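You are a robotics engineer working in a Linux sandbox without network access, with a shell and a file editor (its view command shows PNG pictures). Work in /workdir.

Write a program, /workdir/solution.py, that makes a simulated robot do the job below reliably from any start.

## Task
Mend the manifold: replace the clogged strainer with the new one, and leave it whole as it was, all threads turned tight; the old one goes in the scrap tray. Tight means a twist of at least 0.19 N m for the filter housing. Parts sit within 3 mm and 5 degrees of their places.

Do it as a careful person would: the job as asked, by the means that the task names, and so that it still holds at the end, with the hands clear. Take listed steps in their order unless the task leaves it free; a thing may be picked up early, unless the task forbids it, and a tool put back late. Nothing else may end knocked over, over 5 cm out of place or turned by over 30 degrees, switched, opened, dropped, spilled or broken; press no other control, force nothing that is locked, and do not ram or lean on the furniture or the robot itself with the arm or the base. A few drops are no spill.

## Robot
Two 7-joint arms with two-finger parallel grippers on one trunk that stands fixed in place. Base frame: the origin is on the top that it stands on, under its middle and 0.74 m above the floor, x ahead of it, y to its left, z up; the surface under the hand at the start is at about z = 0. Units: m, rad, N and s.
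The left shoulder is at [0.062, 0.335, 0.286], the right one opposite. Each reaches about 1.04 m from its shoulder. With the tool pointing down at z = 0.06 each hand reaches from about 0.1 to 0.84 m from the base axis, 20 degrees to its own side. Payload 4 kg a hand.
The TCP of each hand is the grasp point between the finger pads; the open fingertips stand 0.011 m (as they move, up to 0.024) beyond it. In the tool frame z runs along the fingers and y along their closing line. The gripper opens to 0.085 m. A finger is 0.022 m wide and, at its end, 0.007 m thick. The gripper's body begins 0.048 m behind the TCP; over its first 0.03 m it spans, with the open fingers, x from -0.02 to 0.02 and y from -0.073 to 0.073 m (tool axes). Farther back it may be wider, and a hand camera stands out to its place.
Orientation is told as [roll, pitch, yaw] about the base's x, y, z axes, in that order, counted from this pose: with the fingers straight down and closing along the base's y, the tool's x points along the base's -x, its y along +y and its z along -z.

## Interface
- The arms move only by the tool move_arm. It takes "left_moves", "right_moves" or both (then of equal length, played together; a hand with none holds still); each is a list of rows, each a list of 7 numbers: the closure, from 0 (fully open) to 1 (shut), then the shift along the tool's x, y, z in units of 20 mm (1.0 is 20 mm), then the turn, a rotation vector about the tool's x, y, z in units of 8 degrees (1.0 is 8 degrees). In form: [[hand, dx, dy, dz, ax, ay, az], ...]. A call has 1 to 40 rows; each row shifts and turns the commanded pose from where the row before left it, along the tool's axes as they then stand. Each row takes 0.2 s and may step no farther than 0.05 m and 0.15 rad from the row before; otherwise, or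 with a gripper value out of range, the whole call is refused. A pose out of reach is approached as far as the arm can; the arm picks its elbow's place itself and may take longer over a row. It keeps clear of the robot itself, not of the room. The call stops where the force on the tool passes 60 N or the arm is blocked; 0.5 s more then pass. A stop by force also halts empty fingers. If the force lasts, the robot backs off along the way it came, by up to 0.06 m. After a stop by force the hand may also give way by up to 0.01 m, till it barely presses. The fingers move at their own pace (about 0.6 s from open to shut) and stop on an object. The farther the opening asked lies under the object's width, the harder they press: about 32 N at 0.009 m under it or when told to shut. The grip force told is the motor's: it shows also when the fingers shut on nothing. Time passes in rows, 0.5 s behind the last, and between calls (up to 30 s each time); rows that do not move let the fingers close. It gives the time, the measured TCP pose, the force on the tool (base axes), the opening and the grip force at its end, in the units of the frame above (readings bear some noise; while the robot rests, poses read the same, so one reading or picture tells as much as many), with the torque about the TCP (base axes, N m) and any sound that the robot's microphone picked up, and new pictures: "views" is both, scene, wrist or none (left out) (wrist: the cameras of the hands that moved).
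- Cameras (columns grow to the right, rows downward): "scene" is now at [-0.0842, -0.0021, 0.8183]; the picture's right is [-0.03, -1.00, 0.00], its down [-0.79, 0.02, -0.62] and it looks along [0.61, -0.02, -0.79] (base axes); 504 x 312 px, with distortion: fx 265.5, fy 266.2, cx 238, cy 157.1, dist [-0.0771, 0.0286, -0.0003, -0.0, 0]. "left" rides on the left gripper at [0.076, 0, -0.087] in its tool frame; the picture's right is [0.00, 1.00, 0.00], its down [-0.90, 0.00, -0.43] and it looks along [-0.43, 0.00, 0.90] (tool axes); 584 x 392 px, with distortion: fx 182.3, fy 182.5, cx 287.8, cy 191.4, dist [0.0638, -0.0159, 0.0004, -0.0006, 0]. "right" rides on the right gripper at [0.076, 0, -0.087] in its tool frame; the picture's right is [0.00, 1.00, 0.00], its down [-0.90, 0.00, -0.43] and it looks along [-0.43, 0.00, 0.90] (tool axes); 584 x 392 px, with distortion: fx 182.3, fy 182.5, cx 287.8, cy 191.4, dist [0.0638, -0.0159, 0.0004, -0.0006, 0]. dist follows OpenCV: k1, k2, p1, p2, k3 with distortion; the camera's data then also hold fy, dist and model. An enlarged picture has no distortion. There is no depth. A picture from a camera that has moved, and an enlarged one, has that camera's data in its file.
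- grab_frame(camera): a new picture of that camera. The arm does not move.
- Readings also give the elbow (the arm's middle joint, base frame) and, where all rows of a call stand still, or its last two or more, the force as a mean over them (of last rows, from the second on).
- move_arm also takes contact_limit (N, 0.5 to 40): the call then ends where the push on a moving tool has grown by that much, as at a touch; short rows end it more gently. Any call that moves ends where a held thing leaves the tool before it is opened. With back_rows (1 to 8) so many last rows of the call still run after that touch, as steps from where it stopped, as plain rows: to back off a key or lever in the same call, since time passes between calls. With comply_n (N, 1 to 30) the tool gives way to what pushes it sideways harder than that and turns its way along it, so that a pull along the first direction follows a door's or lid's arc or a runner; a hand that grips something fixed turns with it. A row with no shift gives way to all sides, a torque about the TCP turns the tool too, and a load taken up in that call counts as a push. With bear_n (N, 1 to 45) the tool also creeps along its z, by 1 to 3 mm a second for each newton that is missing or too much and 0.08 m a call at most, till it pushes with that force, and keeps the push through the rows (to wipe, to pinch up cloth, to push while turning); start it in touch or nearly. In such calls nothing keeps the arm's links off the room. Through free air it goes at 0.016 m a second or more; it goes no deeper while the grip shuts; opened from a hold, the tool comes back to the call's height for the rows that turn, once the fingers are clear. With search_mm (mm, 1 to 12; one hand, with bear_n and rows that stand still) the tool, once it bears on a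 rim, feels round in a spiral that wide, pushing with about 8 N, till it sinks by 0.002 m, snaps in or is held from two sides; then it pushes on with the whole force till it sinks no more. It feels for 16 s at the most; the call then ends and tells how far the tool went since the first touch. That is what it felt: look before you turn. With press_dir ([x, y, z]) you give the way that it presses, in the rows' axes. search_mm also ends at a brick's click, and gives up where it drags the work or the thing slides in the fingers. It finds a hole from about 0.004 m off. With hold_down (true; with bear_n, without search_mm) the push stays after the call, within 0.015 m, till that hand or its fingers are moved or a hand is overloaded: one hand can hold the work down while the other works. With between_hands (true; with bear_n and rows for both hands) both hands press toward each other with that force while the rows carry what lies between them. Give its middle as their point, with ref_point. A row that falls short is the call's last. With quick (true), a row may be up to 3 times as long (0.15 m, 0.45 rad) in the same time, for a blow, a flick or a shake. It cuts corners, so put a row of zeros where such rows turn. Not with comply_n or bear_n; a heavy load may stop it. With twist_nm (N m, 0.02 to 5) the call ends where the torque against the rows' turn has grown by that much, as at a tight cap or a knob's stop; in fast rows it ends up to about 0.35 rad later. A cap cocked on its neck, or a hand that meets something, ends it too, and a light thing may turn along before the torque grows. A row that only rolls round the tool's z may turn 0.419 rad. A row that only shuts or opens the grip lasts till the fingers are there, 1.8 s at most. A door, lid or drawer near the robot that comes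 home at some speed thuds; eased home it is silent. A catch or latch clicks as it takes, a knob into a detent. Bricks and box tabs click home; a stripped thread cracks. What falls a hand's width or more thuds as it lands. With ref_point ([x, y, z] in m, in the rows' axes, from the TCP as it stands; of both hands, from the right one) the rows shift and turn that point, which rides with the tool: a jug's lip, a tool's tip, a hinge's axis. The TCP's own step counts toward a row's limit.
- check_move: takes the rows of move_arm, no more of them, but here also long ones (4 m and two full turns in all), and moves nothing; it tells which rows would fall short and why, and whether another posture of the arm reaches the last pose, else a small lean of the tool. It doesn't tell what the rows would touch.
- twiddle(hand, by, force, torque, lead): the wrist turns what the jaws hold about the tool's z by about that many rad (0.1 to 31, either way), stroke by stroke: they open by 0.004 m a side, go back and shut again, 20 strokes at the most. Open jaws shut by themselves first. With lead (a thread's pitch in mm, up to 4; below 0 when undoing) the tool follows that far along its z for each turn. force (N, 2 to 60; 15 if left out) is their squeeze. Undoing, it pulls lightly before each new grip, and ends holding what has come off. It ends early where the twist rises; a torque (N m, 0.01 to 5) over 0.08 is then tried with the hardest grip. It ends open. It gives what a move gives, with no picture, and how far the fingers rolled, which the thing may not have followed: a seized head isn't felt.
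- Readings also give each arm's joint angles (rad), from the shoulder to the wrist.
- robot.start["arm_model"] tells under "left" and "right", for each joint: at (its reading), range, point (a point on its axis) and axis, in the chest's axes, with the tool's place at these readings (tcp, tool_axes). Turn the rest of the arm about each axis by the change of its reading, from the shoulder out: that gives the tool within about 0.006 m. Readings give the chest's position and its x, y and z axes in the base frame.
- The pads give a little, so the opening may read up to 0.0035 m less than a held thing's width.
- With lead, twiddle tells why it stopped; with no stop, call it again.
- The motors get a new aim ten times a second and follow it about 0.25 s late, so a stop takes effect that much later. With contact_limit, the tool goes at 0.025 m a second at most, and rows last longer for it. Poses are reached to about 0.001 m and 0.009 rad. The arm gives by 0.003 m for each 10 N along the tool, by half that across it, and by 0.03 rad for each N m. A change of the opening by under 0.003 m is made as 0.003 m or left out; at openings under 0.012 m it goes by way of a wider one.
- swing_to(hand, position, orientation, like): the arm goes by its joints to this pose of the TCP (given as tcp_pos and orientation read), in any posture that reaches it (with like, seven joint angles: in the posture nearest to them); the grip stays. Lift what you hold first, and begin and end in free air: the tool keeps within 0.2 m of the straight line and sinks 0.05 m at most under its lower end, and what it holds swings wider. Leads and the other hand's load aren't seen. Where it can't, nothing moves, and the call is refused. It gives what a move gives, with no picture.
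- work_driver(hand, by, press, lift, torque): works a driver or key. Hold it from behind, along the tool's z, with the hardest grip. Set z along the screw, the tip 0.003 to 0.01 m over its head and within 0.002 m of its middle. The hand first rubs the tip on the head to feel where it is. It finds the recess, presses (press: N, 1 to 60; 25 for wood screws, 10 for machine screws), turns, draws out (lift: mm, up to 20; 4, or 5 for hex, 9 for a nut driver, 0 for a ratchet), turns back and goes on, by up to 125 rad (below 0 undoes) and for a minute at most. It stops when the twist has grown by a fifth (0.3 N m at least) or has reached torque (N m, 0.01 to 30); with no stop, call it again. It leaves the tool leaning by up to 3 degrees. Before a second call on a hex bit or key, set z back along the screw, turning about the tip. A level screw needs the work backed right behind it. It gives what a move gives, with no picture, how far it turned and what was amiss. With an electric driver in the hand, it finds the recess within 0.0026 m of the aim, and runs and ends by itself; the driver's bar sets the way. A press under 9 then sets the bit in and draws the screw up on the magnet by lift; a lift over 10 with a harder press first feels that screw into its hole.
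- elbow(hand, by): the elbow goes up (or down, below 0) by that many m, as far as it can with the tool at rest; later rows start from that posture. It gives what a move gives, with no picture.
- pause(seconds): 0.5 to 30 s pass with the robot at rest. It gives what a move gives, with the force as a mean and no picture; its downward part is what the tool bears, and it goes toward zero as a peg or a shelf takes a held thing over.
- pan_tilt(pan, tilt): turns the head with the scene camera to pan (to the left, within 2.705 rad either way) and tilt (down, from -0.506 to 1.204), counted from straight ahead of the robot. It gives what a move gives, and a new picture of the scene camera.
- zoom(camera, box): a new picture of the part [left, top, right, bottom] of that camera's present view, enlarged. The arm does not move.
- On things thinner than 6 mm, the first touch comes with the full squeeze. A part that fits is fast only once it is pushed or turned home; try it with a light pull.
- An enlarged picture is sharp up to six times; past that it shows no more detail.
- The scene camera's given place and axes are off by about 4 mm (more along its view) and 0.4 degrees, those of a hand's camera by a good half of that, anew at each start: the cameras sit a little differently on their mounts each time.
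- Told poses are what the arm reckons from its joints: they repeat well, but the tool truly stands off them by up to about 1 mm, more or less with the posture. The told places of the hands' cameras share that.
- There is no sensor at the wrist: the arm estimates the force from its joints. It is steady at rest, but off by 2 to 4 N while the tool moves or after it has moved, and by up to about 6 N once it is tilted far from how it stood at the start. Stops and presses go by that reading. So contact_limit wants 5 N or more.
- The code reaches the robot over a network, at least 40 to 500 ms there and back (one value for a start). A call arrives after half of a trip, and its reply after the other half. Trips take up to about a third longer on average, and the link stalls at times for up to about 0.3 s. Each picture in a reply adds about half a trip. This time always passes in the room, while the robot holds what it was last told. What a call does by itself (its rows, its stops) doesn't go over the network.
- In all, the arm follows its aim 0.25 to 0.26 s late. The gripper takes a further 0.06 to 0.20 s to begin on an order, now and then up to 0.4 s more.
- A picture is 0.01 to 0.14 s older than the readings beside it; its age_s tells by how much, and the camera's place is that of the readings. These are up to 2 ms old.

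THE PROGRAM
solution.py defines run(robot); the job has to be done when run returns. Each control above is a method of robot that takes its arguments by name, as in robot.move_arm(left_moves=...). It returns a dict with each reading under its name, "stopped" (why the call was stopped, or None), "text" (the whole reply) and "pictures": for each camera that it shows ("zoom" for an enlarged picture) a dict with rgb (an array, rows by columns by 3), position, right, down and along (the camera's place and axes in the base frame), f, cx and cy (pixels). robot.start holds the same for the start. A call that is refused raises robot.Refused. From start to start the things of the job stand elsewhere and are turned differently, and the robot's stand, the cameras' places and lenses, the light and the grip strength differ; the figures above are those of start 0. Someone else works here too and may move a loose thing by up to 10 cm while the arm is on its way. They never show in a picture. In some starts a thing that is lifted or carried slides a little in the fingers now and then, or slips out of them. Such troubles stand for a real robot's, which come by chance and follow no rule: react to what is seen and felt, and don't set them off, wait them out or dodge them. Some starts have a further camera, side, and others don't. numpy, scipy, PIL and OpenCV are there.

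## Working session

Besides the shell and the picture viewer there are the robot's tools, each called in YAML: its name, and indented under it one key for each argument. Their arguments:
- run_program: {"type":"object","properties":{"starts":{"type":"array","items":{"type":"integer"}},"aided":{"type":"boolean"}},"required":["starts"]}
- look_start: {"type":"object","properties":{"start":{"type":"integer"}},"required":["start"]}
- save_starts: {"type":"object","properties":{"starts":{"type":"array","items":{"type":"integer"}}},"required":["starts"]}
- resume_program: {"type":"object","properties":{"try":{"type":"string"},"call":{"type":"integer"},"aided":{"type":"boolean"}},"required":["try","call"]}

Start 0 reads:
time: 0.0
left_tcp_pos: [0.3644, 0.0932, 0.3726]
left_orientation: [-0.002, 0.0, 0.002]
left_ft_force: [0.0, 0.0, 0.0]
left_wrist_torque: [0.0, 0.0, 0.0]
left_gripper_width: 0.0852
left_gripper_force: 0.1
left_joint angles: [0.377, 0.19, -0.353, 1.449, 0.065, 1.513, 2.416]
left_elbow: [0.1341, 0.307, 0.6992]
right_tcp_pos: [0.4303, -0.1617, 0.3216]
right_orientation: [0.0, 0.0, 0.0]
right_ft_force: [0.0, 0.0, 0.0]
right_wrist_torque: [0.0, 0.0, 0.0]
right_gripper_width: 0.0852
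right_gripper_force: 0.0
right_joint angles: [-0.14, 0.326, -0.778, 1.518, 0.23, 1.391, 2.489]
right_elbow: [0.189, -0.3551, 0.686]
chest position: [0.0001, -0.0, 0.2858]
chest axes: [[1.0, 0.0004, 0.0], [-0.0004, 1.0, 0.0], [0.0, 0.0, 1.0]]
head pan, tilt: [-0.028, 0.908]
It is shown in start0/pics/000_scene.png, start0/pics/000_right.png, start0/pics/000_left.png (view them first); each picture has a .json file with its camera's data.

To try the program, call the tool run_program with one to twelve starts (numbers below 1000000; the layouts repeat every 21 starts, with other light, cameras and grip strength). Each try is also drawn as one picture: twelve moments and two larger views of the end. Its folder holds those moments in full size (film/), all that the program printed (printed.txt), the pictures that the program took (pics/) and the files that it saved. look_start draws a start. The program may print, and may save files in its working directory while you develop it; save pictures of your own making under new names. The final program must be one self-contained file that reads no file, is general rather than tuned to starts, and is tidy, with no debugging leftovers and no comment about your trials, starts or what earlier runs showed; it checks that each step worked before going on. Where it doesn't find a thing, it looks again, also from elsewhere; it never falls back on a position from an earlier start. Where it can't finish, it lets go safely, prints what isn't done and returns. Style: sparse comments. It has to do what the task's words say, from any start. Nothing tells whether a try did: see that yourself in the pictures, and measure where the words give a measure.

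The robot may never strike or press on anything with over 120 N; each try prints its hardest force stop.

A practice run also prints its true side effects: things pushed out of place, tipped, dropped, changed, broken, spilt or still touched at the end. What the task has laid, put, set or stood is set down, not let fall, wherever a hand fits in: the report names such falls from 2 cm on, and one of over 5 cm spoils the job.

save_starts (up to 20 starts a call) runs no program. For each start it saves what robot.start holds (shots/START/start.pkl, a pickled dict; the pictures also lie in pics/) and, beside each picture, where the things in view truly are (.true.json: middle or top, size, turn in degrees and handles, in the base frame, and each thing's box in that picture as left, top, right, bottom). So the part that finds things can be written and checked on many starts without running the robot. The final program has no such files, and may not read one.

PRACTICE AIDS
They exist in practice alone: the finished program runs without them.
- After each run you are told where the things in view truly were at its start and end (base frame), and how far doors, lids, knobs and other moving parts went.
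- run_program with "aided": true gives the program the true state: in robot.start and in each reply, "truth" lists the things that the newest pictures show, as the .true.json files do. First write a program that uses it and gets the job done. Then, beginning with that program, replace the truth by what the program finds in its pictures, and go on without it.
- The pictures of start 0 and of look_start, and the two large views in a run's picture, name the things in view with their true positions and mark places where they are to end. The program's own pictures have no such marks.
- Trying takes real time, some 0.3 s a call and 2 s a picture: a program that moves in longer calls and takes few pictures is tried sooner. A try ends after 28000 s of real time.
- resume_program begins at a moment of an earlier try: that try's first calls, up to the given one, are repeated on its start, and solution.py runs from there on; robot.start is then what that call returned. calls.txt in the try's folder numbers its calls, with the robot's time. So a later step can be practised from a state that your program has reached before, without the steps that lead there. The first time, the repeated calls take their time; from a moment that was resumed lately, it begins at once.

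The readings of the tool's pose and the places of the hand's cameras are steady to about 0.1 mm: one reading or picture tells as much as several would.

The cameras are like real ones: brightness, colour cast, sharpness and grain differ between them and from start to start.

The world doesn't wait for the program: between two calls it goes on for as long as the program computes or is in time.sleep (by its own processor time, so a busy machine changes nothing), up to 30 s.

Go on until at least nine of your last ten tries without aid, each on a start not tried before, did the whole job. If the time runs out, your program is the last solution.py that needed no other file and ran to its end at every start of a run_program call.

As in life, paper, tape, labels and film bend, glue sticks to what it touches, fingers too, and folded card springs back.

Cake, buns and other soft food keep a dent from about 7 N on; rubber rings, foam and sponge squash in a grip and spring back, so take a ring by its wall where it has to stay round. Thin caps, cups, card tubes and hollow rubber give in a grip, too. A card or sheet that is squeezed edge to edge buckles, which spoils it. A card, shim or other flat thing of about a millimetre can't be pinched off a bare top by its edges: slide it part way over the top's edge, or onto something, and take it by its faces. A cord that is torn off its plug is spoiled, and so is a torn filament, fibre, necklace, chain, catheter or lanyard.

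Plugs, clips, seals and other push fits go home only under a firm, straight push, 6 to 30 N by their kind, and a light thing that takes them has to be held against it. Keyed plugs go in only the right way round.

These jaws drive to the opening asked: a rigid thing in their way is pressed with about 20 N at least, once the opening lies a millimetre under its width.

```bash
cd /workdir && ls -laR . | head -50 && cat start0/pics/*.json
```

```text
.:
total 16
drwxr-xr-x  4 agent agent 4096 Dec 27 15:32 .
drwxr-xr-x 22 root  root  4096 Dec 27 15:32 ..
drwxr-xr-x  2 agent agent 4096 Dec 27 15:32 pics
drwxr-xr-x  3 agent agent 4096 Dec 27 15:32 start0

./pics:
total 8
drwxr-xr-x 2 agent agent 4096 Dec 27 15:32 .
drwxr-xr-x 4 agent agent 4096 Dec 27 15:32 ..

./start0:
total 12
drwxr-xr-x 3 agent agent 4096 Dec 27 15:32 .
drwxr-xr-x 4 agent agent 4096 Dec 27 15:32 ..
drwxr-xr-x 2 agent agent 4096 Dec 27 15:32 pics

./start0/pics:
total 968
drwxr-xr-x 2 agent agent   4096 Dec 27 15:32 .
drwxr-xr-x 3 agent agent   4096 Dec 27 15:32 ..
-rw-r--r-- 1 agent agent    275 Jan  1  1970 000_left.json
-rw-r--r-- 1 agent agent 338243 Jan  1  1970 000_left.png
-rw-r--r-- 1 agent agent    275 Jan  1  1970 000_right.json
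-rw-r--r-- 1 agent agent 366530 Jan  1  1970 000_right.png
-rw-r--r-- 1 agent agent    278 Jan  1  1970 000_scene.json
-rw-r--r-- 1 agent agent 259331 Jan  1  1970 000_scene.png
{"position": [0.2886, 0.0937, 0.4586], "right": [-0.0006, 1.0, -0.0014], "down": [0.9026, 0.0011, 0.4305], "along": [0.4305, -0.001, -0.9026], "f": 182.3, "cx": 287.8, "cy": 191.4, "fy": 182.5, "dist": [0.0638, -0.0159, 0.0004, -0.0006, 0], "model": "radial", "age_s": 0.046}{"position": [0.3546, -0.1614, 0.4085], "right": [-0.0003, 1.0, 0.0005], "down": [0.9029, 0.0001, 0.4301], "along": [0.4301, 0.0006, -0.9029], "f": 182.3, "cx": 287.8, "cy": 191.4, "fy": 182.5, "dist": [0.0638, -0.0159, 0.0004, -0.0006, 0], "model": "radial", "age_s": 0.042}{"position": [-0.0842, -0.0021, 0.8183], "right": [-0.0278, -0.9996, 0.0], "down": [-0.7881, 0.0219, -0.6151], "along": [0.6149, -0.0171, -0.7884], "f": 265.5, "cx": 238.0, "cy": 157.1, "fy": 266.2, "dist": [-0.0771, 0.0286, -0.0003, -0.0, 0], "model": "radial", "age_s": 0.022}
```

View /workdir/start0/pics/000_scene.png

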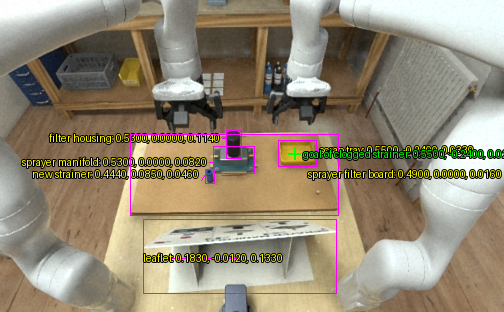

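View /workdir/start0/pics/000_right.png

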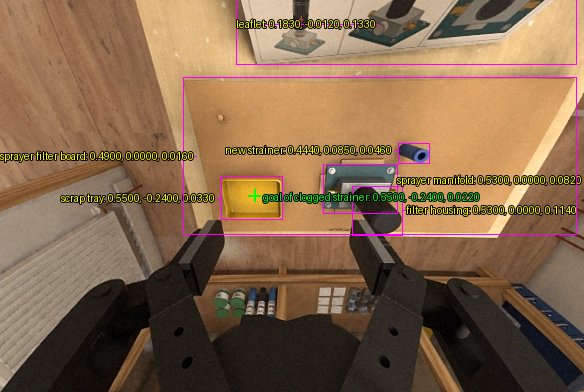

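View /workdir/start0/pics/000_left.png

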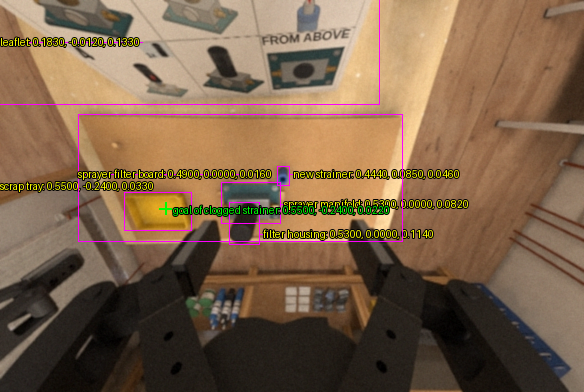

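save_starts:
  starts: [0,1,2,3,4,5,6,7,8,9,10,11,12,13,14,15,16,17,18,19]

```text
shots/0: start.pkl, pics/000_scene.true.json, pics/000_right.true.json, pics/000_left.true.json
shots/1: start.pkl, pics/000_scene.true.json, pics/000_right.true.json, pics/000_left.true.json, pics/000_side.true.json
shots/2: start.pkl, pics/000_scene.true.json, pics/000_right.true.json, pics/000_left.true.json
shots/3: start.pkl, pics/000_scene.true.json, pics/000_right.true.json, pics/000_left.true.json, pics/000_side.true.json
shots/4: start.pkl, pics/000_scene.true.json, pics/000_right.true.json, pics/000_left.true.json
shots/5: start.pkl, pics/000_scene.true.json, pics/000_right.true.json, pics/000_left.true.json
shots/6: start.pkl, pics/000_scene.true.json, pics/000_right.true.json, pics/000_left.true.json
shots/7: start.pkl, pics/000_scene.true.json, pics/000_right.true.json, pics/000_left.true.json
shots/8: start.pkl, pics/000_scene.true.json, pics/000_right.true.json, pics/000_left.true.json
shots/9: start.pkl, pics/000_scene.true.json, pics/000_right.true.json, pics/000_left.true.json
shots/10: start.pkl, pics/000_scene.true.json, pics/000_right.true.json, pics/000_left.true.json
shots/11: start.pkl, pics/000_scene.true.json, pics/000_right.true.json, pics/000_left.true.json
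shots/12: start.pkl, pics/000_scene.true.json, pics/000_right.true.json, pics/000_left.true.json
shots/13: start.pkl, pics/000_scene.true.json, pics/000_right.true.json, pics/000_left.true.json, pics/000_side.true.json
shots/14: start.pkl, pics/000_scene.true.json, pics/000_right.true.json, pics/000_left.true.json
shots/15: start.pkl, pics/000_scene.true.json, pics/000_right.true.json, pics/000_left.true.json
shots/16: start.pkl, pics/000_scene.true.json, pics/000_right.true.json, pics/000_left.true.json
shots/17: start.pkl, pics/000_scene.true.json, pics/000_right.true.json, pics/000_left.true.json
shots/18: start.pkl, pics/000_scene.true.json, pics/000_right.true.json, pics/000_left.true.json
shots/19: start.pkl, pics/000_scene.true.json, pics/000_right.true.json, pics/000_left.true.json
```

```bash
cd /workdir && ls -R shots | head -40; nproc; free -g; python3 -c "import cv2, numpy, scipy, sys; print(cv2.__version__, numpy.__version__, scipy.__version__, sys.version)"; pip list 2>/dev/null
```

```text
shots:
0
1
10
11
12
13
14
15
16
17
18
19
2
3
4
5
6
7
8
9

shots/0:
pics
start.pkl

shots/0/pics:
000_left.json
000_left.png
000_left.true.json
000_right.json
000_right.png
000_right.true.json
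000_scene.json
000_scene.png
000_scene.true.json

shots/1:
pics
start.pkl
2
               total        used        free      shared  buff/cache   available
Mem:               3           0           3           0           0           3
Swap:              0           0           0
4.12.0 2.3.5 1.16.1 3.13.15 (main, Aug  5 2026, 12:25:43) [GCC 15.3.0]
```

```bash
cd /workdir && cat shots/0/pics/000_scene.true.json; echo; python3 -c "
import pickle, json
s=pickle.load(open('shots/0/start.pkl','rb'))
for k,v in s.items():
    if k=='pictures':
        for c,p in v.items(): print(c,{a:(b.shape if a=='rgb' else b) for a,b in p.items()})
    else: print(k, v)
"
```

```text
{"time_s": 0.0, "things": [{"name": "new strainer", "centre": [0.444, 0.085, 0.046], "size": [0.026, 0.026, 0.055], "yaw": -51.0, "tilt": 0, "foot_top_z": [0.018, 0.073], "box": [205, 169, 214, 183]}, {"name": "filter housing", "centre": [0.53, 0.0, 0.114], "size": [0.048, 0.048, 0.096], "yaw": 90.0, "tilt": 0, "foot_top_z": [0.066, 0.162], "box": [226, 130, 241, 158]}, {"name": "manifold scrap", "top": [0.55, -0.24, 0.022], "size": [0.124, 0.094], "yaw": 90.0}, {"name": "scrap tray", "centre": [0.55, -0.24, 0.033], "size": [0.13, 0.1, 0.03], "yaw": 90.0, "tilt": 0, "foot_top_z": [0.018, 0.048], "box": [278, 140, 316, 166]}, {"name": "sprayer manifold", "centre": [0.53, 0.0, 0.082], "size": [0.15, 0.11, 0.128], "yaw": 90.0, "tilt": 0, "foot_top_z": [0.018, 0.146], "box": [213, 146, 254, 173]}, {"name": "leaflet", "centre": [0.183, -0.012, 0.133], "size": [0.42, 0.193, 0.265], "yaw": 94.0, "tilt": 0, "foot_top_z": [0.0, 0.265], "box": [143, 219, 336, 293]}, {"name": "sprayer filter board", "centre": [0.49, 0.0, 0.016], "size": [0.7, 0.34, 0.032], "yaw": 90.0, "tilt": 0, "foot_top_z": [0.0, 0.032], "box": [130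, 134, 338, 215]}]}
stopped None
text time: 0.0
left_tcp_pos: [0.3644, 0.0932, 0.3726]
left_orientation: [-0.002, 0.0, 0.002]
left_ft_force: [0.0, 0.0, 0.0]
left_wrist_torque: [0.0, 0.0, 0.0]
left_gripper_width: 0.0852
left_gripper_force: 0.1
left_joint angles: [0.377, 0.19, -0.353, 1.449, 0.065, 1.513, 2.416]
left_elbow: [0.1341, 0.307, 0.6992]
right_tcp_pos: [0.4303, -0.1617, 0.3216]
right_orientation: [0.0, 0.0, 0.0]
right_ft_force: [0.0, 0.0, 0.0]
right_wrist_torque: [0.0, 0.0, 0.0]
right_gripper_width: 0.0852
right_gripper_force: 0.0
right_joint angles: [-0.14, 0.326, -0.778, 1.518, 0.23, 1.391, 2.489]
right_elbow: [0.189, -0.3551, 0.686]
chest position: [0.0001, -0.0, 0.2858]
chest axes: [[1.0, 0.0004, 0.0], [-0.0004, 1.0, 0.0], [0.0, 0.0, 1.0]]
head pan, tilt: [-0.028, 0.908]
time 0.0
left_tcp_pos [0.3644, 0.0932, 0.3726]
left_orientation [-0.002, 0.0, 0.002]
left_ft_force [0.0, 0.0, 0.0]
left_wrist_torque [0.0, 0.0, 0.0]
left_gripper_width 0.0852
left_gripper_force 0.1
left_joint angles [0.377, 0.19, -0.353, 1.449, 0.065, 1.513, 2.416]
left_elbow [0.1341, 0.307, 0.6992]
right_tcp_pos [0.4303, -0.1617, 0.3216]
right_orientation [0.0, 0.0, 0.0]
right_ft_force [0.0, 0.0, 0.0]
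right_wrist_torque [0.0, 0.0, 0.0]
right_gripper_width 0.0852
right_gripper_force 0.0
right_joint angles [-0.14, 0.326, -0.778, 1.518, 0.23, 1.391, 2.489]
right_elbow [0.189, -0.3551, 0.686]
chest position [0.0001, -0.0, 0.2858]
chest axes [[1.0, 0.0004, 0.0], [-0.0004, 1.0, 0.0], [0.0, 0.0, 1.0]]
head pan, tilt [-0.028, 0.908]
scene {'position': array([-0.0842, -0.0021,  0.8183]), 'right': array([-0.0278, -0.9996,  0.    ]), 'down': array([-0.7881,  0.0219, -0.6151]), 'along': array([ 0.6149, -0.0171, -0.7884]), 'f': 265.5, 'cx': 238.0, 'cy': 157.1, 'fy': 266.2, 'dist': array([-0.0771,  0.0286, -0.0003, -0.    ,  0.    ]), 'model': 'radial', 'age_s': 0.022, 'rgb': (312, 504, 3)}
right {'position': array([ 0.3546, -0.1614,  0.4085]), 'right': array([-3.e-04,  1.e+00,  5.e-04]), 'down': array([9.029e-01, 1.000e-04, 4.301e-01]), 'along': array([ 4.301e-01,  6.000e-04, -9.029e-01]), 'f': 182.3, 'cx': 287.8, 'cy': 191.4, 'fy': 182.5, 'dist': array([ 0.0638, -0.0159,  0.0004, -0.0006,  0.    ]), 'model': 'radial', 'age_s': 0.042, 'rgb': (392, 584, 3)}
left {'position': array([0.2886, 0.0937, 0.4586]), 'right': array([-6.0e-04,  1.0e+00, -1.4e-03]), 'down': array([0.9026, 0.0011, 0.4305]), 'along': array([ 0.4305, -0.001 , -0.9026]), 'f': 182.3, 'cx': 287.8, 'cy': 191.4, 'fy': 182.5, 'dist': array([ 0.0638, -0.0159,  0.0004, -0.0006,  0.    ]), 'model': 'radial', 'age_s': 0.046, 'rgb': (392, 584, 3)}
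arm_model {'left': {'at': [0.37647, 0.19007, -0.35186, 1.4488, 0.06493, 1.5132, 2.41484], 'range': [[-3.05433, 3.05433], [-2.19911, 2.19911], [-3.05433, 3.05433], [0.03491, 2.53073], [-3.05433, 3.05433], [-2.04204, 2.04204], [-3.05433, 3.05433]], 'point': [[0.06, 0.33, -0.1283], [0.062, 0.335, 0.0], [0.1013, 0.3263, 0.2066], [0.134, 0.3069, 0.4136], [0.2854, 0.164, 0.4023], [0.3644, 0.0936, 0.3963], [0.3644, 0.0933, 0.2288]], 'axis': [[0.0, 0.0, -1.0], [0.3676, 0.93, 0.0], [0.1757, -0.0694, 0.982], [0.6598, 0.7486, -0.0651], [0.7465, -0.6629, -0.0565], [0.664, 0.7477, -0.0004], [0.0006, -0.001, -1.0]], 'slides': [False, False, False, False, False, False, False], 'tcp': [0.3645, 0.0932, 0.0868], 'tool_axes': [[-1.0, -0.0006, -0.0006], [-0.0006, 1.0, -0.001], [0.0006, -0.001, -1.0]]}, 'right': {'at': [-0.1398, 0.32638, -0.77807, 1.51774, 0.23021, 1.39155, 2.48919], 'range': [[-3.05433, 3.05433], [-2.19911, 2.19911], [-3.05433, 3.05433], [0.03491, 2.53073], [-3.05433, 3.05433], [-2.04204, 2.04204], [-3.05433, 3.05433]], 'point': [[0.06, -0.33, -0.1283], [0.0593, -0.3353, 0.0], [0.1252, -0.351, 0.1993], [0.1884, -0.3553, 0.4], [0.3478, -0.2256, 0.3644], [0.4305, -0.1622, 0.3456], [0.4304, -0.1619, 0.1781]], 'axis': [[0.0, 0.0, 1.0], [0.1393, 0.9903, 0.0], [-0.3175, 0.0447, -0.9472], [-0.5591, 0.798, 0.2251], [-0.7817, -0.5978, 0.1778], [-0.6075, 0.7944, 0.0004], [-0.0001, -0.0006, 1.0]], 'slides': [False, False, False, False, False, False, False], 'tcp': [0.4304, -0.1618, 0.0361], 'tool_axes': [[-1.0, -0.0005, -0.0001], [-0.0005, 1.0, 0.0006], [0.0001, 0.0006, -1.0]]}}
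```

```bash
cd /workdir && python3 -c "
from PIL import Image
import numpy as np
ims=[Image.open(f'shots/{i}/pics/000_scene.png').convert('RGB') for i in range(20)]
print([im.size for im in ims])
W,H=504,312
for k in range(2):
    M=Image.new('RGB',(W*3,H*4))
    for j,im in enumerate(ims[k*10:k*10+10]):
        M.paste(im.resize((W,H)),((j%3)*W,(j//3)*H))
    M.save(f'm{k}.png')
"
```

```text
[(504, 312), (504, 312), (504, 312), (504, 312), (504, 312), (504, 312), (504, 312), (504, 312), (504, 312), (504, 312), (504, 312), (504, 312), (504, 312), (504, 312), (504, 312), (504, 312), (504, 312), (504, 312), (504, 312), (504, 312)]
```

View /workdir/m0.png

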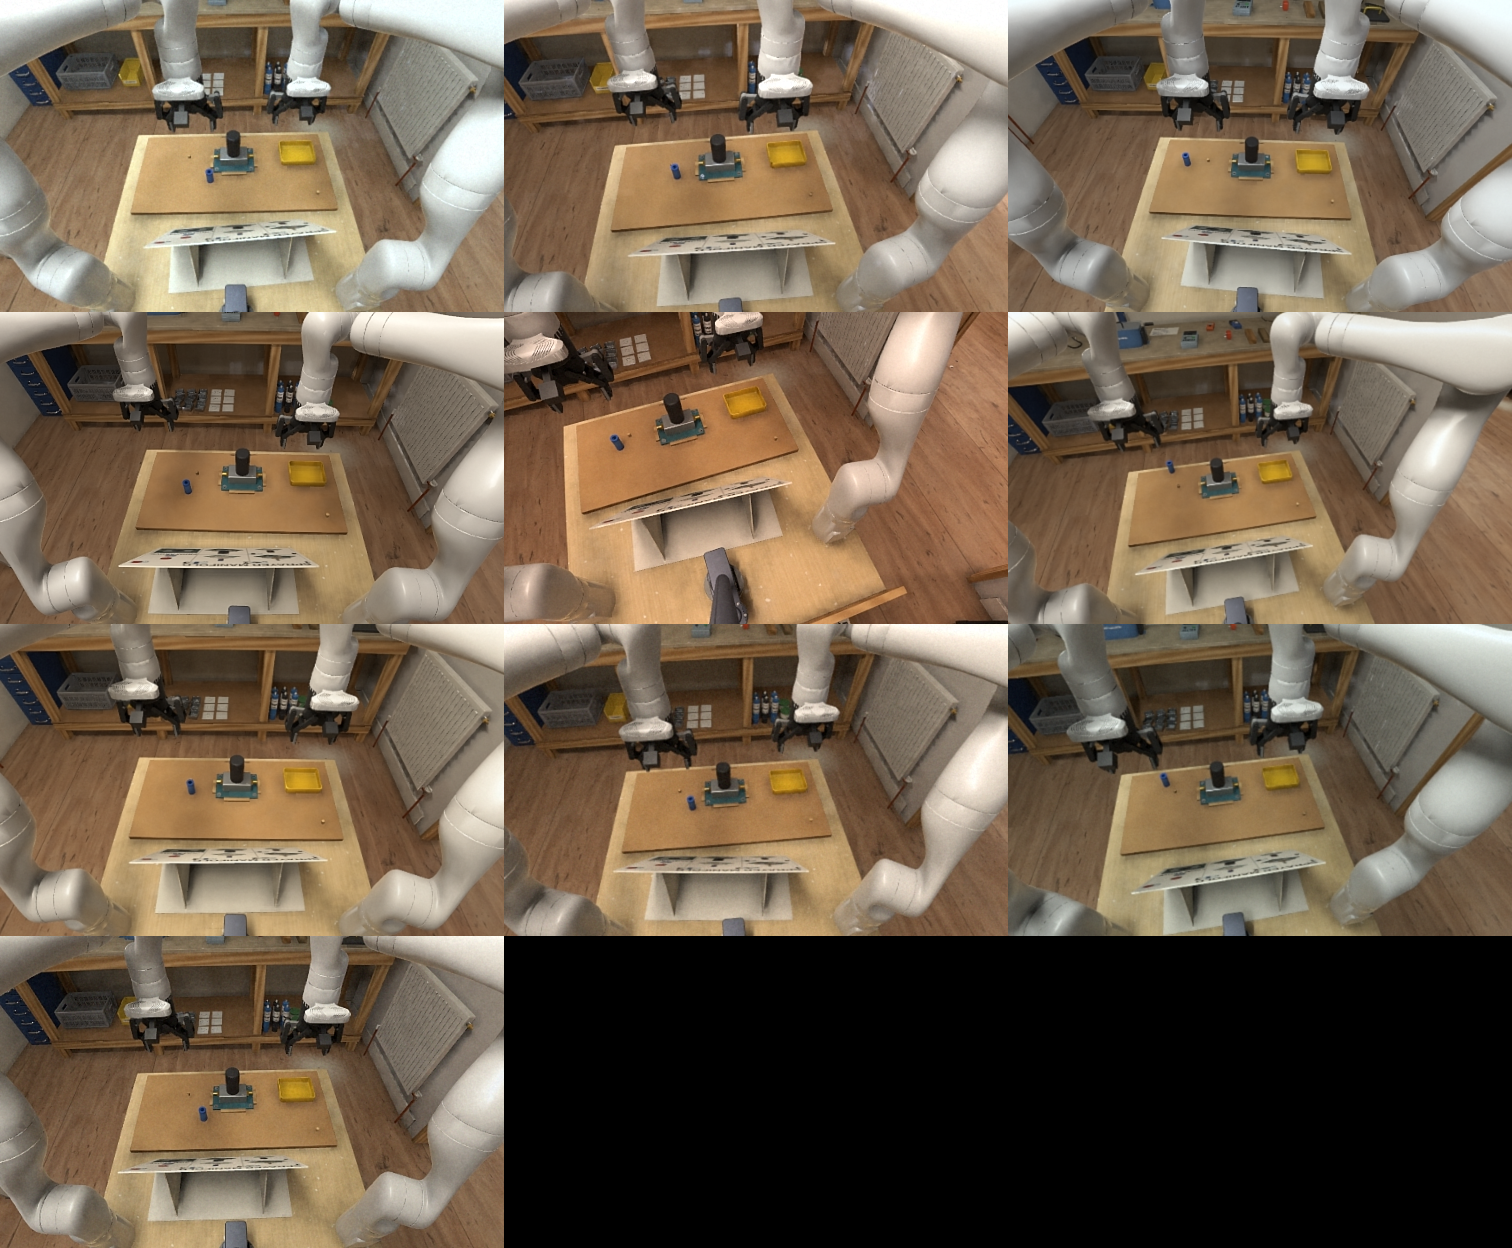

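View /workdir/m1.png

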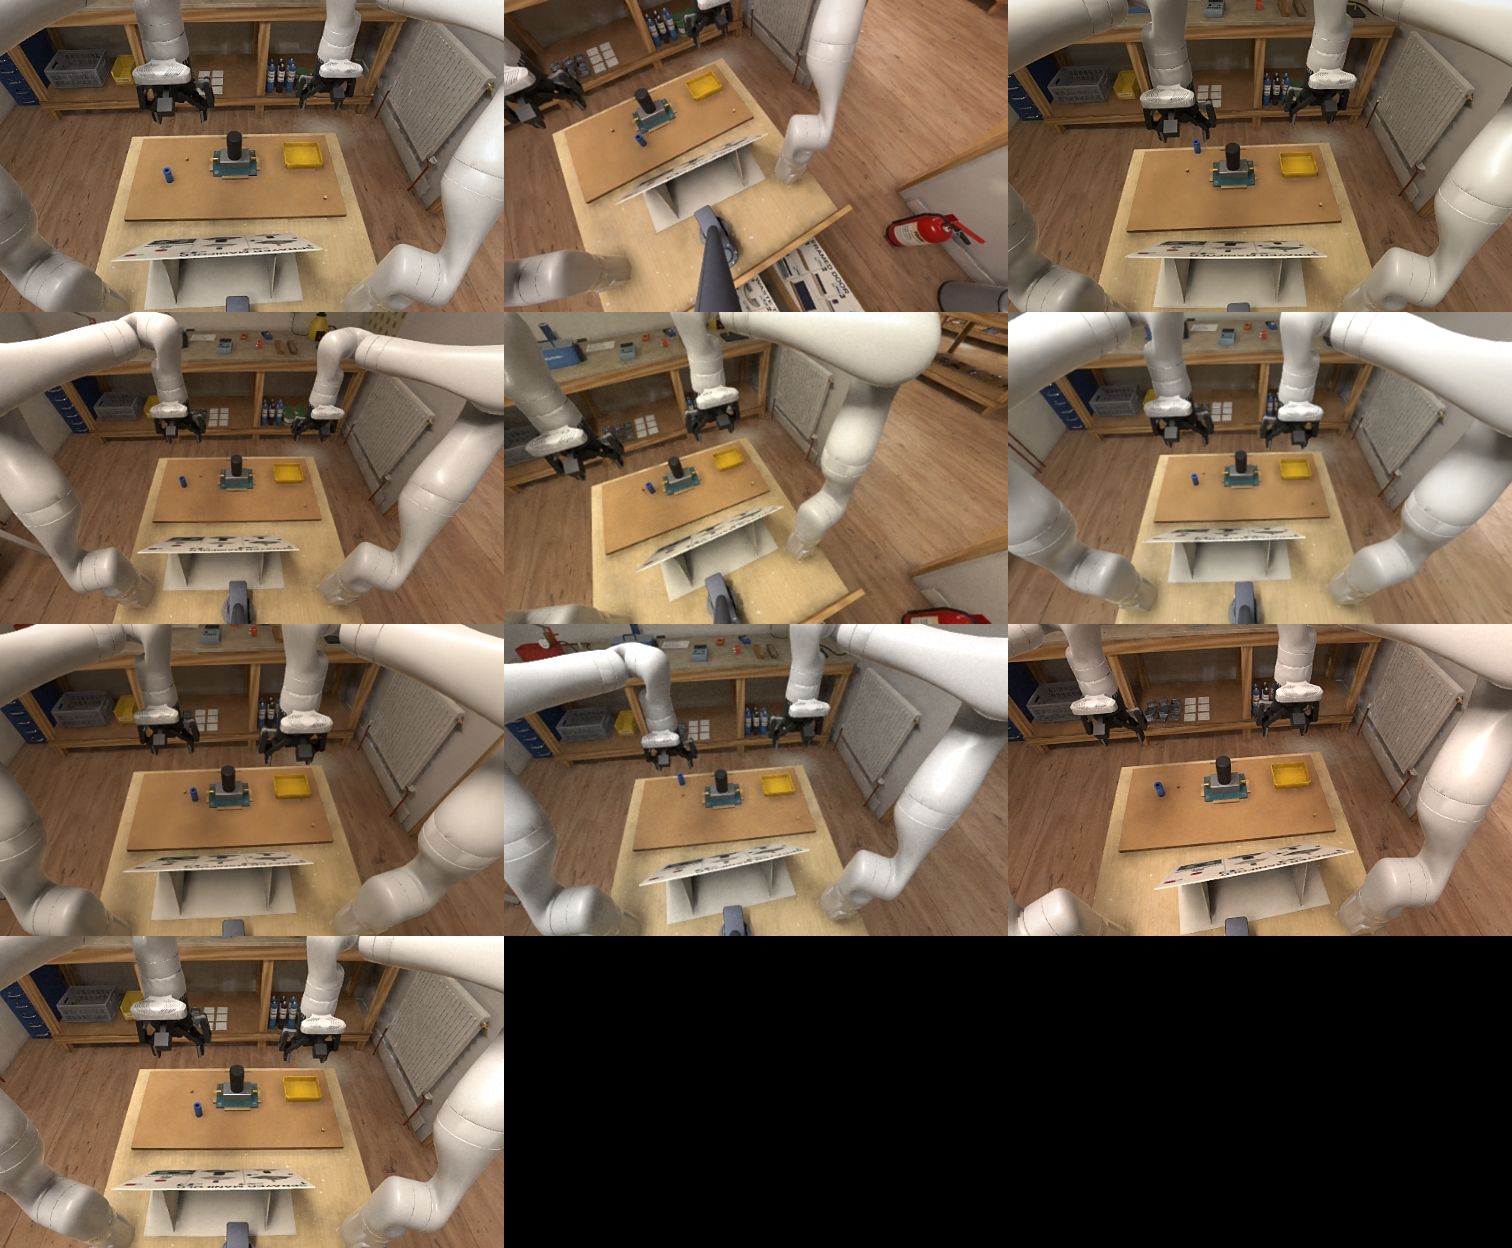

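```bash
cd /workdir && python3 -c "
import json,pickle,glob
for i in range(20):
    d={}
    for f in glob.glob(f'shots/{i}/pics/*.true.json'):
        for t in json.load(open(f))['things']: d[t['name']]=t
    s=pickle.load(open(f'shots/{i}/start.pkl','rb'))
    print(i, 'L',s['left_tcp_pos'],s['left_orientation'],'R',s['right_tcp_pos'],s['right_orientation'], s['head pan, tilt'], s['chest position'])
    for n,t in sorted(d.items()): print('    ',n,t.get('centre',t.get('top')),t['size'],t['yaw'],t.get('foot_top_z'))
"
```

```text
0 L [0.3644, 0.0932, 0.3726] [-0.002, 0.0, 0.002] R [0.4303, -0.1617, 0.3216] [0.0, 0.0, 0.0] [-0.028, 0.908] [0.0001, -0.0, 0.2858]
     filter housing [0.53, 0.0, 0.114] [0.048, 0.048, 0.096] 90.0 [0.066, 0.162]
     leaflet [0.183, -0.012, 0.133] [0.42, 0.193, 0.265] 94.0 [0.0, 0.265]
     manifold scrap [0.55, -0.24, 0.022] [0.124, 0.094] 90.0 None
     new strainer [0.444, 0.085, 0.046] [0.026, 0.026, 0.055] -51.0 [0.018, 0.073]
     scrap tray [0.55, -0.24, 0.033] [0.13, 0.1, 0.03] 90.0 [0.018, 0.048]
     sprayer filter board [0.49, 0.0, 0.016] [0.7, 0.34, 0.032] 90.0 [0.0, 0.032]
     sprayer manifold [0.53, 0.0, 0.082] [0.15, 0.11, 0.128] 90.0 [0.018, 0.146]
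1 L [0.4349, 0.1479, 0.3498] [0.0, 0.0, -0.002] R [0.3555, -0.1236, 0.3755] [0.0, -0.002, 0.002] [-0.101, 0.89] [-0.0001, 0.0, 0.2859]
     filter housing [0.53, 0.0, 0.114] [0.048, 0.048, 0.096] 90.0 [0.066, 0.162]
     leaflet [0.183, -0.018, 0.133] [0.42, 0.193, 0.265] 88.0 [0.0, 0.265]
     manifold scrap [0.55, -0.24, 0.022] [0.124, 0.094] 90.0 None
     new strainer [0.502, 0.15, 0.046] [0.026, 0.026, 0.055] -81.0 [0.018, 0.073]
     scrap tray [0.55, -0.24, 0.033] [0.13, 0.1, 0.03] 90.0 [0.018, 0.048]
     sprayer filter board [0.49, 0.0, 0.016] [0.7, 0.34, 0.032] 90.0 [0.0, 0.032]
     sprayer manifold [0.53, 0.0, 0.082] [0.15, 0.11, 0.128] 90.0 [0.018, 0.146]
2 L [0.3547, 0.125, 0.4002] [0.0, -0.002, 0.0] R [0.3457, -0.1472, 0.411] [0.0, -0.002, 0.002] [0.031, 0.883] [-0.0001, -0.0, 0.2857]
     filter housing [0.53, 0.0, 0.114] [0.048, 0.048, 0.096] 90.0 [0.066, 0.162]
     leaflet [0.178, -0.016, 0.133] [0.42, 0.193, 0.265] 87.0 [0.0, 0.265]
     manifold scrap [0.55, -0.24, 0.022] [0.124, 0.094] 90.0 None
     new strainer [0.532, 0.249, 0.046] [0.026, 0.026, 0.055] 96.0 [0.018, 0.073]
     scrap tray [0.55, -0.24, 0.033] [0.13, 0.1, 0.03] 90.0 [0.018, 0.048]
     sprayer filter board [0.49, 0.0, 0.016] [0.7, 0.34, 0.032] 90.0 [0.0, 0.032]
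     sprayer manifold [0.53, 0.0, 0.082] [0.15, 0.11, 0.128] 90.0 [0.018, 0.146]
3 L [0.4827, 0.2491, 0.3141] [0.0, 0.0, 0.0] R [0.4328, -0.1555, 0.3072] [0.0, 0.0, 0.0] [0.028, 0.885] [-0.0, -0.0, 0.2858]
     filter housing [0.53, 0.0, 0.114] [0.048, 0.048, 0.096] 90.0 [0.066, 0.162]
     leaflet [0.168, 0.047, 0.133] [0.42, 0.193, 0.265] 92.0 [0.0, 0.265]
     manifold scrap [0.55, -0.24, 0.022] [0.124, 0.094] 90.0 None
     new strainer [0.469, 0.193, 0.046] [0.026, 0.026, 0.055] 134.0 [0.018, 0.073]
     scrap tray [0.55, -0.24, 0.033] [0.13, 0.1, 0.03] 90.0 [0.018, 0.048]
     sprayer filter board [0.49, 0.0, 0.016] [0.7, 0.34, 0.032] 90.0 [0.0, 0.032]
     sprayer manifold [0.53, 0.0, 0.082] [0.15, 0.11, 0.128] 90.0 [0.018, 0.146]
4 L [0.3432, 0.1519, 0.4066] [-0.002, 0.0, -0.002] R [0.4293, -0.1663, 0.3251] [0.002, 0.0, -0.002] [-0.312, 1.066] [-0.0001, -0.0, 0.2859]
     filter housing [0.53, 0.0, 0.114] [0.048, 0.048, 0.096] 90.0 [0.066, 0.162]
     leaflet [0.188, 0.006, 0.133] [0.42, 0.193, 0.265] 86.0 [0.0, 0.265]
     manifold scrap [0.55, -0.24, 0.022] [0.124, 0.094] 90.0 None
     new strainer [0.515, 0.207, 0.046] [0.026, 0.026, 0.055] -92.0 [0.018, 0.073]
     scrap tray [0.55, -0.24, 0.033] [0.13, 0.1, 0.03] 90.0 [0.018, 0.048]
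     sprayer filter board [0.49, 0.0, 0.016] [0.7, 0.34, 0.032] 90.0 [0.0, 0.032]
     sprayer manifold [0.53, 0.0, 0.082] [0.15, 0.11, 0.128] 90.0 [0.018, 0.146]
5 L [0.4177, 0.1926, 0.3901] [0.0, 0.0, 0.002] R [0.416, -0.196, 0.338] [0.0, 0.0, 0.002] [-0.171, 0.871] [0.0002, -0.0, 0.2858]
     filter housing [0.53, 0.0, 0.114] [0.048, 0.048, 0.096] 90.0 [0.066, 0.162]
     leaflet [0.177, 0.002, 0.133] [0.42, 0.193, 0.265] 90.0 [0.0, 0.265]
     manifold scrap [0.55, -0.24, 0.022] [0.124, 0.094] 90.0 None
     new strainer [0.643, 0.199, 0.046] [0.026, 0.026, 0.055] 27.0 [0.018, 0.073]
     scrap tray [0.55, -0.24, 0.033] [0.13, 0.1, 0.03] 90.0 [0.018, 0.048]
     sprayer filter board [0.49, 0.0, 0.016] [0.7, 0.34, 0.032] 90.0 [0.0, 0.032]
     sprayer manifold [0.53, 0.0, 0.082] [0.15, 0.11, 0.128] 90.0 [0.018, 0.146]
6 L [0.4173, 0.1925, 0.3789] [0.0, 0.002, 0.0] R [0.4204, -0.1864, 0.3568] [0.0, 0.0, 0.0] [0.005, 0.892] [0.0003, 0.0, 0.2856]
     filter housing [0.53, 0.0, 0.114] [0.048, 0.048, 0.096] 90.0 [0.066, 0.162]
     leaflet [0.196, 0.016, 0.133] [0.42, 0.193, 0.265] 91.0 [0.0, 0.265]
     manifold scrap [0.55, -0.24, 0.022] [0.124, 0.094] 90.0 None
     new strainer [0.504, 0.162, 0.046] [0.026, 0.026, 0.055] 5.0 [0.018, 0.073]
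     scrap tray [0.55, -0.24, 0.033] [0.13, 0.1, 0.03] 90.0 [0.018, 0.048]
     sprayer filter board [0.49, 0.0, 0.016] [0.7, 0.34, 0.032] 90.0 [0.0, 0.032]
     sprayer manifold [0.53, 0.0, 0.082] [0.15, 0.11, 0.128] 90.0 [0.018, 0.146]
7 L [0.3545, 0.1255, 0.371] [0.002, 0.0, 0.0] R [0.4136, -0.201, 0.342] [0.001, -0.001, 0.0] [-0.093, 0.885] [-0.0001, -0.0001, 0.2858]
     filter housing [0.53, 0.0, 0.114] [0.048, 0.048, 0.096] 90.0 [0.066, 0.162]
     leaflet [0.189, 0.035, 0.133] [0.42, 0.193, 0.265] 85.0 [0.0, 0.265]
     manifold scrap [0.55, -0.24, 0.022] [0.124, 0.094] 90.0 None
     new strainer [0.473, 0.12, 0.046] [0.026, 0.026, 0.055] 141.0 [0.018, 0.073]
     scrap tray [0.55, -0.24, 0.033] [0.13, 0.1, 0.03] 90.0 [0.018, 0.048]
     sprayer filter board [0.49, 0.0, 0.016] [0.7, 0.34, 0.032] 90.0 [0.0, 0.032]
     sprayer manifold [0.53, 0.0, 0.082] [0.15, 0.11, 0.128] 90.0 [0.018, 0.146]
8 L [0.3329, 0.1758, 0.4061] [0.0, 0.0, 0.002] R [0.3422, -0.1565, 0.3955] [0.0, 0.0, 0.0] [-0.148, 0.894] [0.0001, 0.0, 0.2856]
     filter housing [0.53, 0.0, 0.114] [0.048, 0.048, 0.096] 90.0 [0.066, 0.162]
     leaflet [0.163, -0.008, 0.133] [0.42, 0.193, 0.265] 91.0 [0.0, 0.265]
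     manifold scrap [0.55, -0.24, 0.022] [0.124, 0.094] 90.0 None
     new strainer [0.592, 0.205, 0.046] [0.026, 0.026, 0.055] -34.0 [0.018, 0.073]
     scrap tray [0.55, -0.24, 0.033] [0.13, 0.1, 0.03] 90.0 [0.018, 0.048]
     sprayer filter board [0.49, 0.0, 0.016] [0.7, 0.34, 0.032] 90.0 [0.0, 0.032]
     sprayer manifold [0.53, 0.0, 0.082] [0.15, 0.11, 0.128] 90.0 [0.018, 0.146]
9 L [0.4298, 0.1622, 0.3683] [0.0, 0.002, 0.002] R [0.4173, -0.1942, 0.3557] [0.0, 0.0, 0.002] [-0.035, 0.899] [-0.0001, -0.0001, 0.2858]
     filter housing [0.53, 0.0, 0.114] [0.048, 0.048, 0.096] 90.0 [0.066, 0.162]
     leaflet [0.198, 0.046, 0.133] [0.42, 0.193, 0.265] 90.0 [0.0, 0.265]
     manifold scrap [0.55, -0.24, 0.022] [0.124, 0.094] 90.0 None
     new strainer [0.441, 0.106, 0.046] [0.026, 0.026, 0.055] -177.0 [0.018, 0.073]
     scrap tray [0.55, -0.24, 0.033] [0.13, 0.1, 0.03] 90.0 [0.018, 0.048]
     sprayer filter board [0.49, 0.0, 0.016] [0.7, 0.34, 0.032] 90.0 [0.0, 0.032]
     sprayer manifold [0.53, 0.0, 0.082] [0.15, 0.11, 0.128] 90.0 [0.018, 0.146]
10 L [0.3593, 0.112, 0.4045] [0.0, 0.0, 0.0] R [0.4919, -0.2312, 0.3157] [0.0, 0.0, 0.0] [-0.024, 0.888] [-0.0, -0.0001, 0.2857]
     filter housing [0.53, 0.0, 0.114] [0.048, 0.048, 0.096] 90.0 [0.066, 0.162]
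     leaflet [0.169, 0.039, 0.133] [0.42, 0.193, 0.265] 92.0 [0.0, 0.265]
     manifold scrap [0.55, -0.24, 0.022] [0.124, 0.094] 90.0 None
     new strainer [0.466, 0.222, 0.046] [0.026, 0.026, 0.055] -55.0 [0.018, 0.073]
     scrap tray [0.55, -0.24, 0.033] [0.13, 0.1, 0.03] 90.0 [0.018, 0.048]
     sprayer filter board [0.49, 0.0, 0.016] [0.7, 0.34, 0.032] 90.0 [0.0, 0.032]
     sprayer manifold [0.53, 0.0, 0.082] [0.15, 0.11, 0.128] 90.0 [0.018, 0.146]
11 L [0.3383, 0.1627, 0.3934] [-0.002, 0.0, -0.002] R [0.472, -0.2709, 0.315] [0.002, -0.002, -0.002] [-0.543, 1.15] [-0.0001, 0.0001, 0.2859]
     filter housing [0.53, 0.0, 0.114] [0.048, 0.048, 0.096] 90.0 [0.066, 0.162]
     leaflet [0.186, -0.045, 0.133] [0.42, 0.193, 0.265] 86.0 [0.0, 0.265]
     manifold scrap [0.55, -0.24, 0.022] [0.124, 0.094] 90.0 None
     new strainer [0.432, 0.083, 0.046] [0.026, 0.026, 0.055] -34.0 [0.018, 0.073]
     scrap tray [0.55, -0.24, 0.033] [0.13, 0.1, 0.03] 90.0 [0.018, 0.048]
     sprayer filter board [0.49, 0.0, 0.016] [0.7, 0.34, 0.032] 90.0 [0.0, 0.032]
     sprayer manifold [0.53, 0.0, 0.082] [0.15, 0.11, 0.128] 90.0 [0.018, 0.146]
12 L [0.361, 0.1057, 0.3853] [0.0, 0.0, 0.0] R [0.4155, -0.1965, 0.3762] [0.002, -0.002, 0.0] [-0.058, 0.86] [-0.0001, -0.0, 0.2859]
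     filter housing [0.53, 0.0, 0.114] [0.048, 0.048, 0.096] 90.0 [0.066, 0.162]
     leaflet [0.182, 0.019, 0.133] [0.42, 0.193, 0.265] 87.0 [0.0, 0.265]
     manifold scrap [0.55, -0.24, 0.022] [0.124, 0.094] 90.0 None
     new strainer [0.649, 0.138, 0.046] [0.026, 0.026, 0.055] -123.0 [0.018, 0.073]
     scrap tray [0.55, -0.24, 0.033] [0.13, 0.1, 0.03] 90.0 [0.018, 0.048]
     sprayer filter board [0.49, 0.0, 0.016] [0.7, 0.34, 0.032] 90.0 [0.0, 0.032]
     sprayer manifold [0.53, 0.0, 0.082] [0.15, 0.11, 0.128] 90.0 [0.018, 0.146]
13 L [0.4292, 0.1657, 0.3609] [0.0, -0.002, 0.002] R [0.4784, -0.2574, 0.3143] [0.0, 0.0, 0.0] [-0.021, 0.871] [0.0002, -0.0, 0.2859]
     filter housing [0.53, 0.0, 0.114] [0.048, 0.048, 0.096] 90.0 [0.066, 0.162]
     leaflet [0.164, 0.05, 0.133] [0.42, 0.193, 0.265] 90.0 [0.0, 0.265]
     manifold scrap [0.55, -0.24, 0.022] [0.124, 0.094] 90.0 None
     new strainer [0.498, 0.24, 0.046] [0.026, 0.026, 0.055] 132.0 [0.018, 0.073]
     scrap tray [0.55, -0.24, 0.033] [0.13, 0.1, 0.03] 90.0 [0.018, 0.048]
     sprayer filter board [0.49, 0.0, 0.016] [0.7, 0.34, 0.032] 90.0 [0.0, 0.032]
     sprayer manifold [0.53, 0.0, 0.082] [0.15, 0.11, 0.128] 90.0 [0.018, 0.146]
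14 L [0.3388, 0.1639, 0.4103] [-0.002, 0.0, 0.0] R [0.3484, -0.1416, 0.405] [0.0, 0.0, 0.0] [-0.421, 0.899] [-0.0001, 0.0001, 0.2859]
     filter housing [0.53, 0.0, 0.114] [0.048, 0.048, 0.096] 90.0 [0.066, 0.162]
     leaflet [0.176, -0.045, 0.133] [0.42, 0.193, 0.265] 91.0 [0.0, 0.265]
     manifold scrap [0.55, -0.24, 0.022] [0.124, 0.094] 90.0 None
     new strainer [0.526, 0.133, 0.046] [0.026, 0.026, 0.055] -174.0 [0.018, 0.073]
     scrap tray [0.55, -0.24, 0.033] [0.13, 0.1, 0.03] 90.0 [0.018, 0.048]
     sprayer filter board [0.49, 0.0, 0.016] [0.7, 0.34, 0.032] 90.0 [0.0, 0.032]
     sprayer manifold [0.53, 0.0, 0.082] [0.15, 0.11, 0.128] 90.0 [0.018, 0.146]
15 L [0.3495, 0.1394, 0.409] [-0.002, -0.003, 0.0] R [0.355, -0.124, 0.3861] [0.0, 0.0, 0.0] [-0.038, 0.892] [0.0, 0.0, 0.2858]
     filter housing [0.53, 0.0, 0.114] [0.048, 0.048, 0.096] 90.0 [0.066, 0.162]
     leaflet [0.195, 0.049, 0.133] [0.42, 0.193, 0.265] 90.0 [0.0, 0.265]
     manifold scrap [0.55, -0.24, 0.022] [0.124, 0.094] 90.0 None
     new strainer [0.497, 0.198, 0.046] [0.026, 0.026, 0.055] -126.0 [0.018, 0.073]
     scrap tray [0.55, -0.24, 0.033] [0.13, 0.1, 0.03] 90.0 [0.018, 0.048]
     sprayer filter board [0.49, 0.0, 0.016] [0.7, 0.34, 0.032] 90.0 [0.0, 0.032]
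     sprayer manifold [0.53, 0.0, 0.082] [0.15, 0.11, 0.128] 90.0 [0.018, 0.146]
16 L [0.438, 0.1411, 0.3475] [0.0, 0.0, -0.002] R [0.3477, -0.1435, 0.3852] [0.0, 0.0, 0.0] [-0.045, 0.864] [-0.0002, -0.0, 0.2858]
     filter housing [0.53, 0.0, 0.114] [0.048, 0.048, 0.096] 90.0 [0.066, 0.162]
     leaflet [0.2, 0.027, 0.133] [0.42, 0.193, 0.265] 90.0 [0.0, 0.265]
     manifold scrap [0.55, -0.24, 0.022] [0.124, 0.094] 90.0 None
     new strainer [0.519, 0.129, 0.046] [0.026, 0.026, 0.055] 23.0 [0.018, 0.073]
     scrap tray [0.55, -0.24, 0.033] [0.13, 0.1, 0.03] 90.0 [0.018, 0.048]
     sprayer filter board [0.49, 0.0, 0.016] [0.7, 0.34, 0.032] 90.0 [0.0, 0.032]
     sprayer manifold [0.53, 0.0, 0.082] [0.15, 0.11, 0.128] 90.0 [0.018, 0.146]
17 L [0.4391, 0.1369, 0.3109] [0.0, 0.0, 0.002] R [0.4091, -0.2092, 0.3892] [0.0, 0.0, 0.002] [-0.12, 0.86] [0.0, 0.0, 0.2858]
     filter housing [0.53, 0.0, 0.114] [0.048, 0.048, 0.096] 90.0 [0.066, 0.162]
     leaflet [0.18, 0.007, 0.133] [0.42, 0.193, 0.265] 95.0 [0.0, 0.265]
     manifold scrap [0.55, -0.24, 0.022] [0.124, 0.094] 90.0 None
     new strainer [0.621, 0.177, 0.046] [0.026, 0.026, 0.055] 135.0 [0.018, 0.073]
     scrap tray [0.55, -0.24, 0.033] [0.13, 0.1, 0.03] 90.0 [0.018, 0.048]
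     sprayer filter board [0.49, 0.0, 0.016] [0.7, 0.34, 0.032] 90.0 [0.0, 0.032]
     sprayer manifold [0.53, 0.0, 0.082] [0.15, 0.11, 0.128] 90.0 [0.018, 0.146]
18 L [0.4804, 0.2544, 0.3258] [0.0, 0.0, 0.002] R [0.4316, -0.1588, 0.3569] [0.0, -0.002, 0.0] [-0.119, 0.897] [0.0002, -0.0001, 0.2858]
     filter housing [0.53, 0.0, 0.114] [0.048, 0.048, 0.096] 90.0 [0.066, 0.162]
     leaflet [0.179, -0.051, 0.133] [0.42, 0.193, 0.265] 95.0 [0.0, 0.265]
     manifold scrap [0.55, -0.24, 0.022] [0.124, 0.094] 90.0 None
     new strainer [0.526, 0.228, 0.046] [0.026, 0.026, 0.055] 179.0 [0.018, 0.073]
     scrap tray [0.55, -0.24, 0.033] [0.13, 0.1, 0.03] 90.0 [0.018, 0.048]
     sprayer filter board [0.49, 0.0, 0.016] [0.7, 0.34, 0.032] 90.0 [0.0, 0.032]
     sprayer manifold [0.53, 0.0, 0.082] [0.15, 0.11, 0.128] 90.0 [0.018, 0.146]
19 L [0.354, 0.1262, 0.4066] [-0.001, 0.0, 0.002] R [0.4239, -0.1789, 0.3176] [0.0, 0.0, 0.0] [-0.002, 0.899] [-0.0001, 0.0001, 0.2857]
     filter housing [0.53, 0.0, 0.114] [0.048, 0.048, 0.096] 90.0 [0.066, 0.162]
     leaflet [0.156, 0.05, 0.133] [0.42, 0.193, 0.265] 90.0 [0.0, 0.265]
     manifold scrap [0.55, -0.24, 0.022] [0.124, 0.094] 90.0 None
     new strainer [0.45, 0.134, 0.046] [0.026, 0.026, 0.055] -99.0 [0.018, 0.073]
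     scrap tray [0.55, -0.24, 0.033] [0.13, 0.1, 0.03] 90.0 [0.018, 0.048]
     sprayer filter board [0.49, 0.0, 0.016] [0.7, 0.34, 0.032] 90.0 [0.0, 0.032]
     sprayer manifold [0.53, 0.0, 0.082] [0.15, 0.11, 0.128] 90.0 [0.018, 0.146]
```

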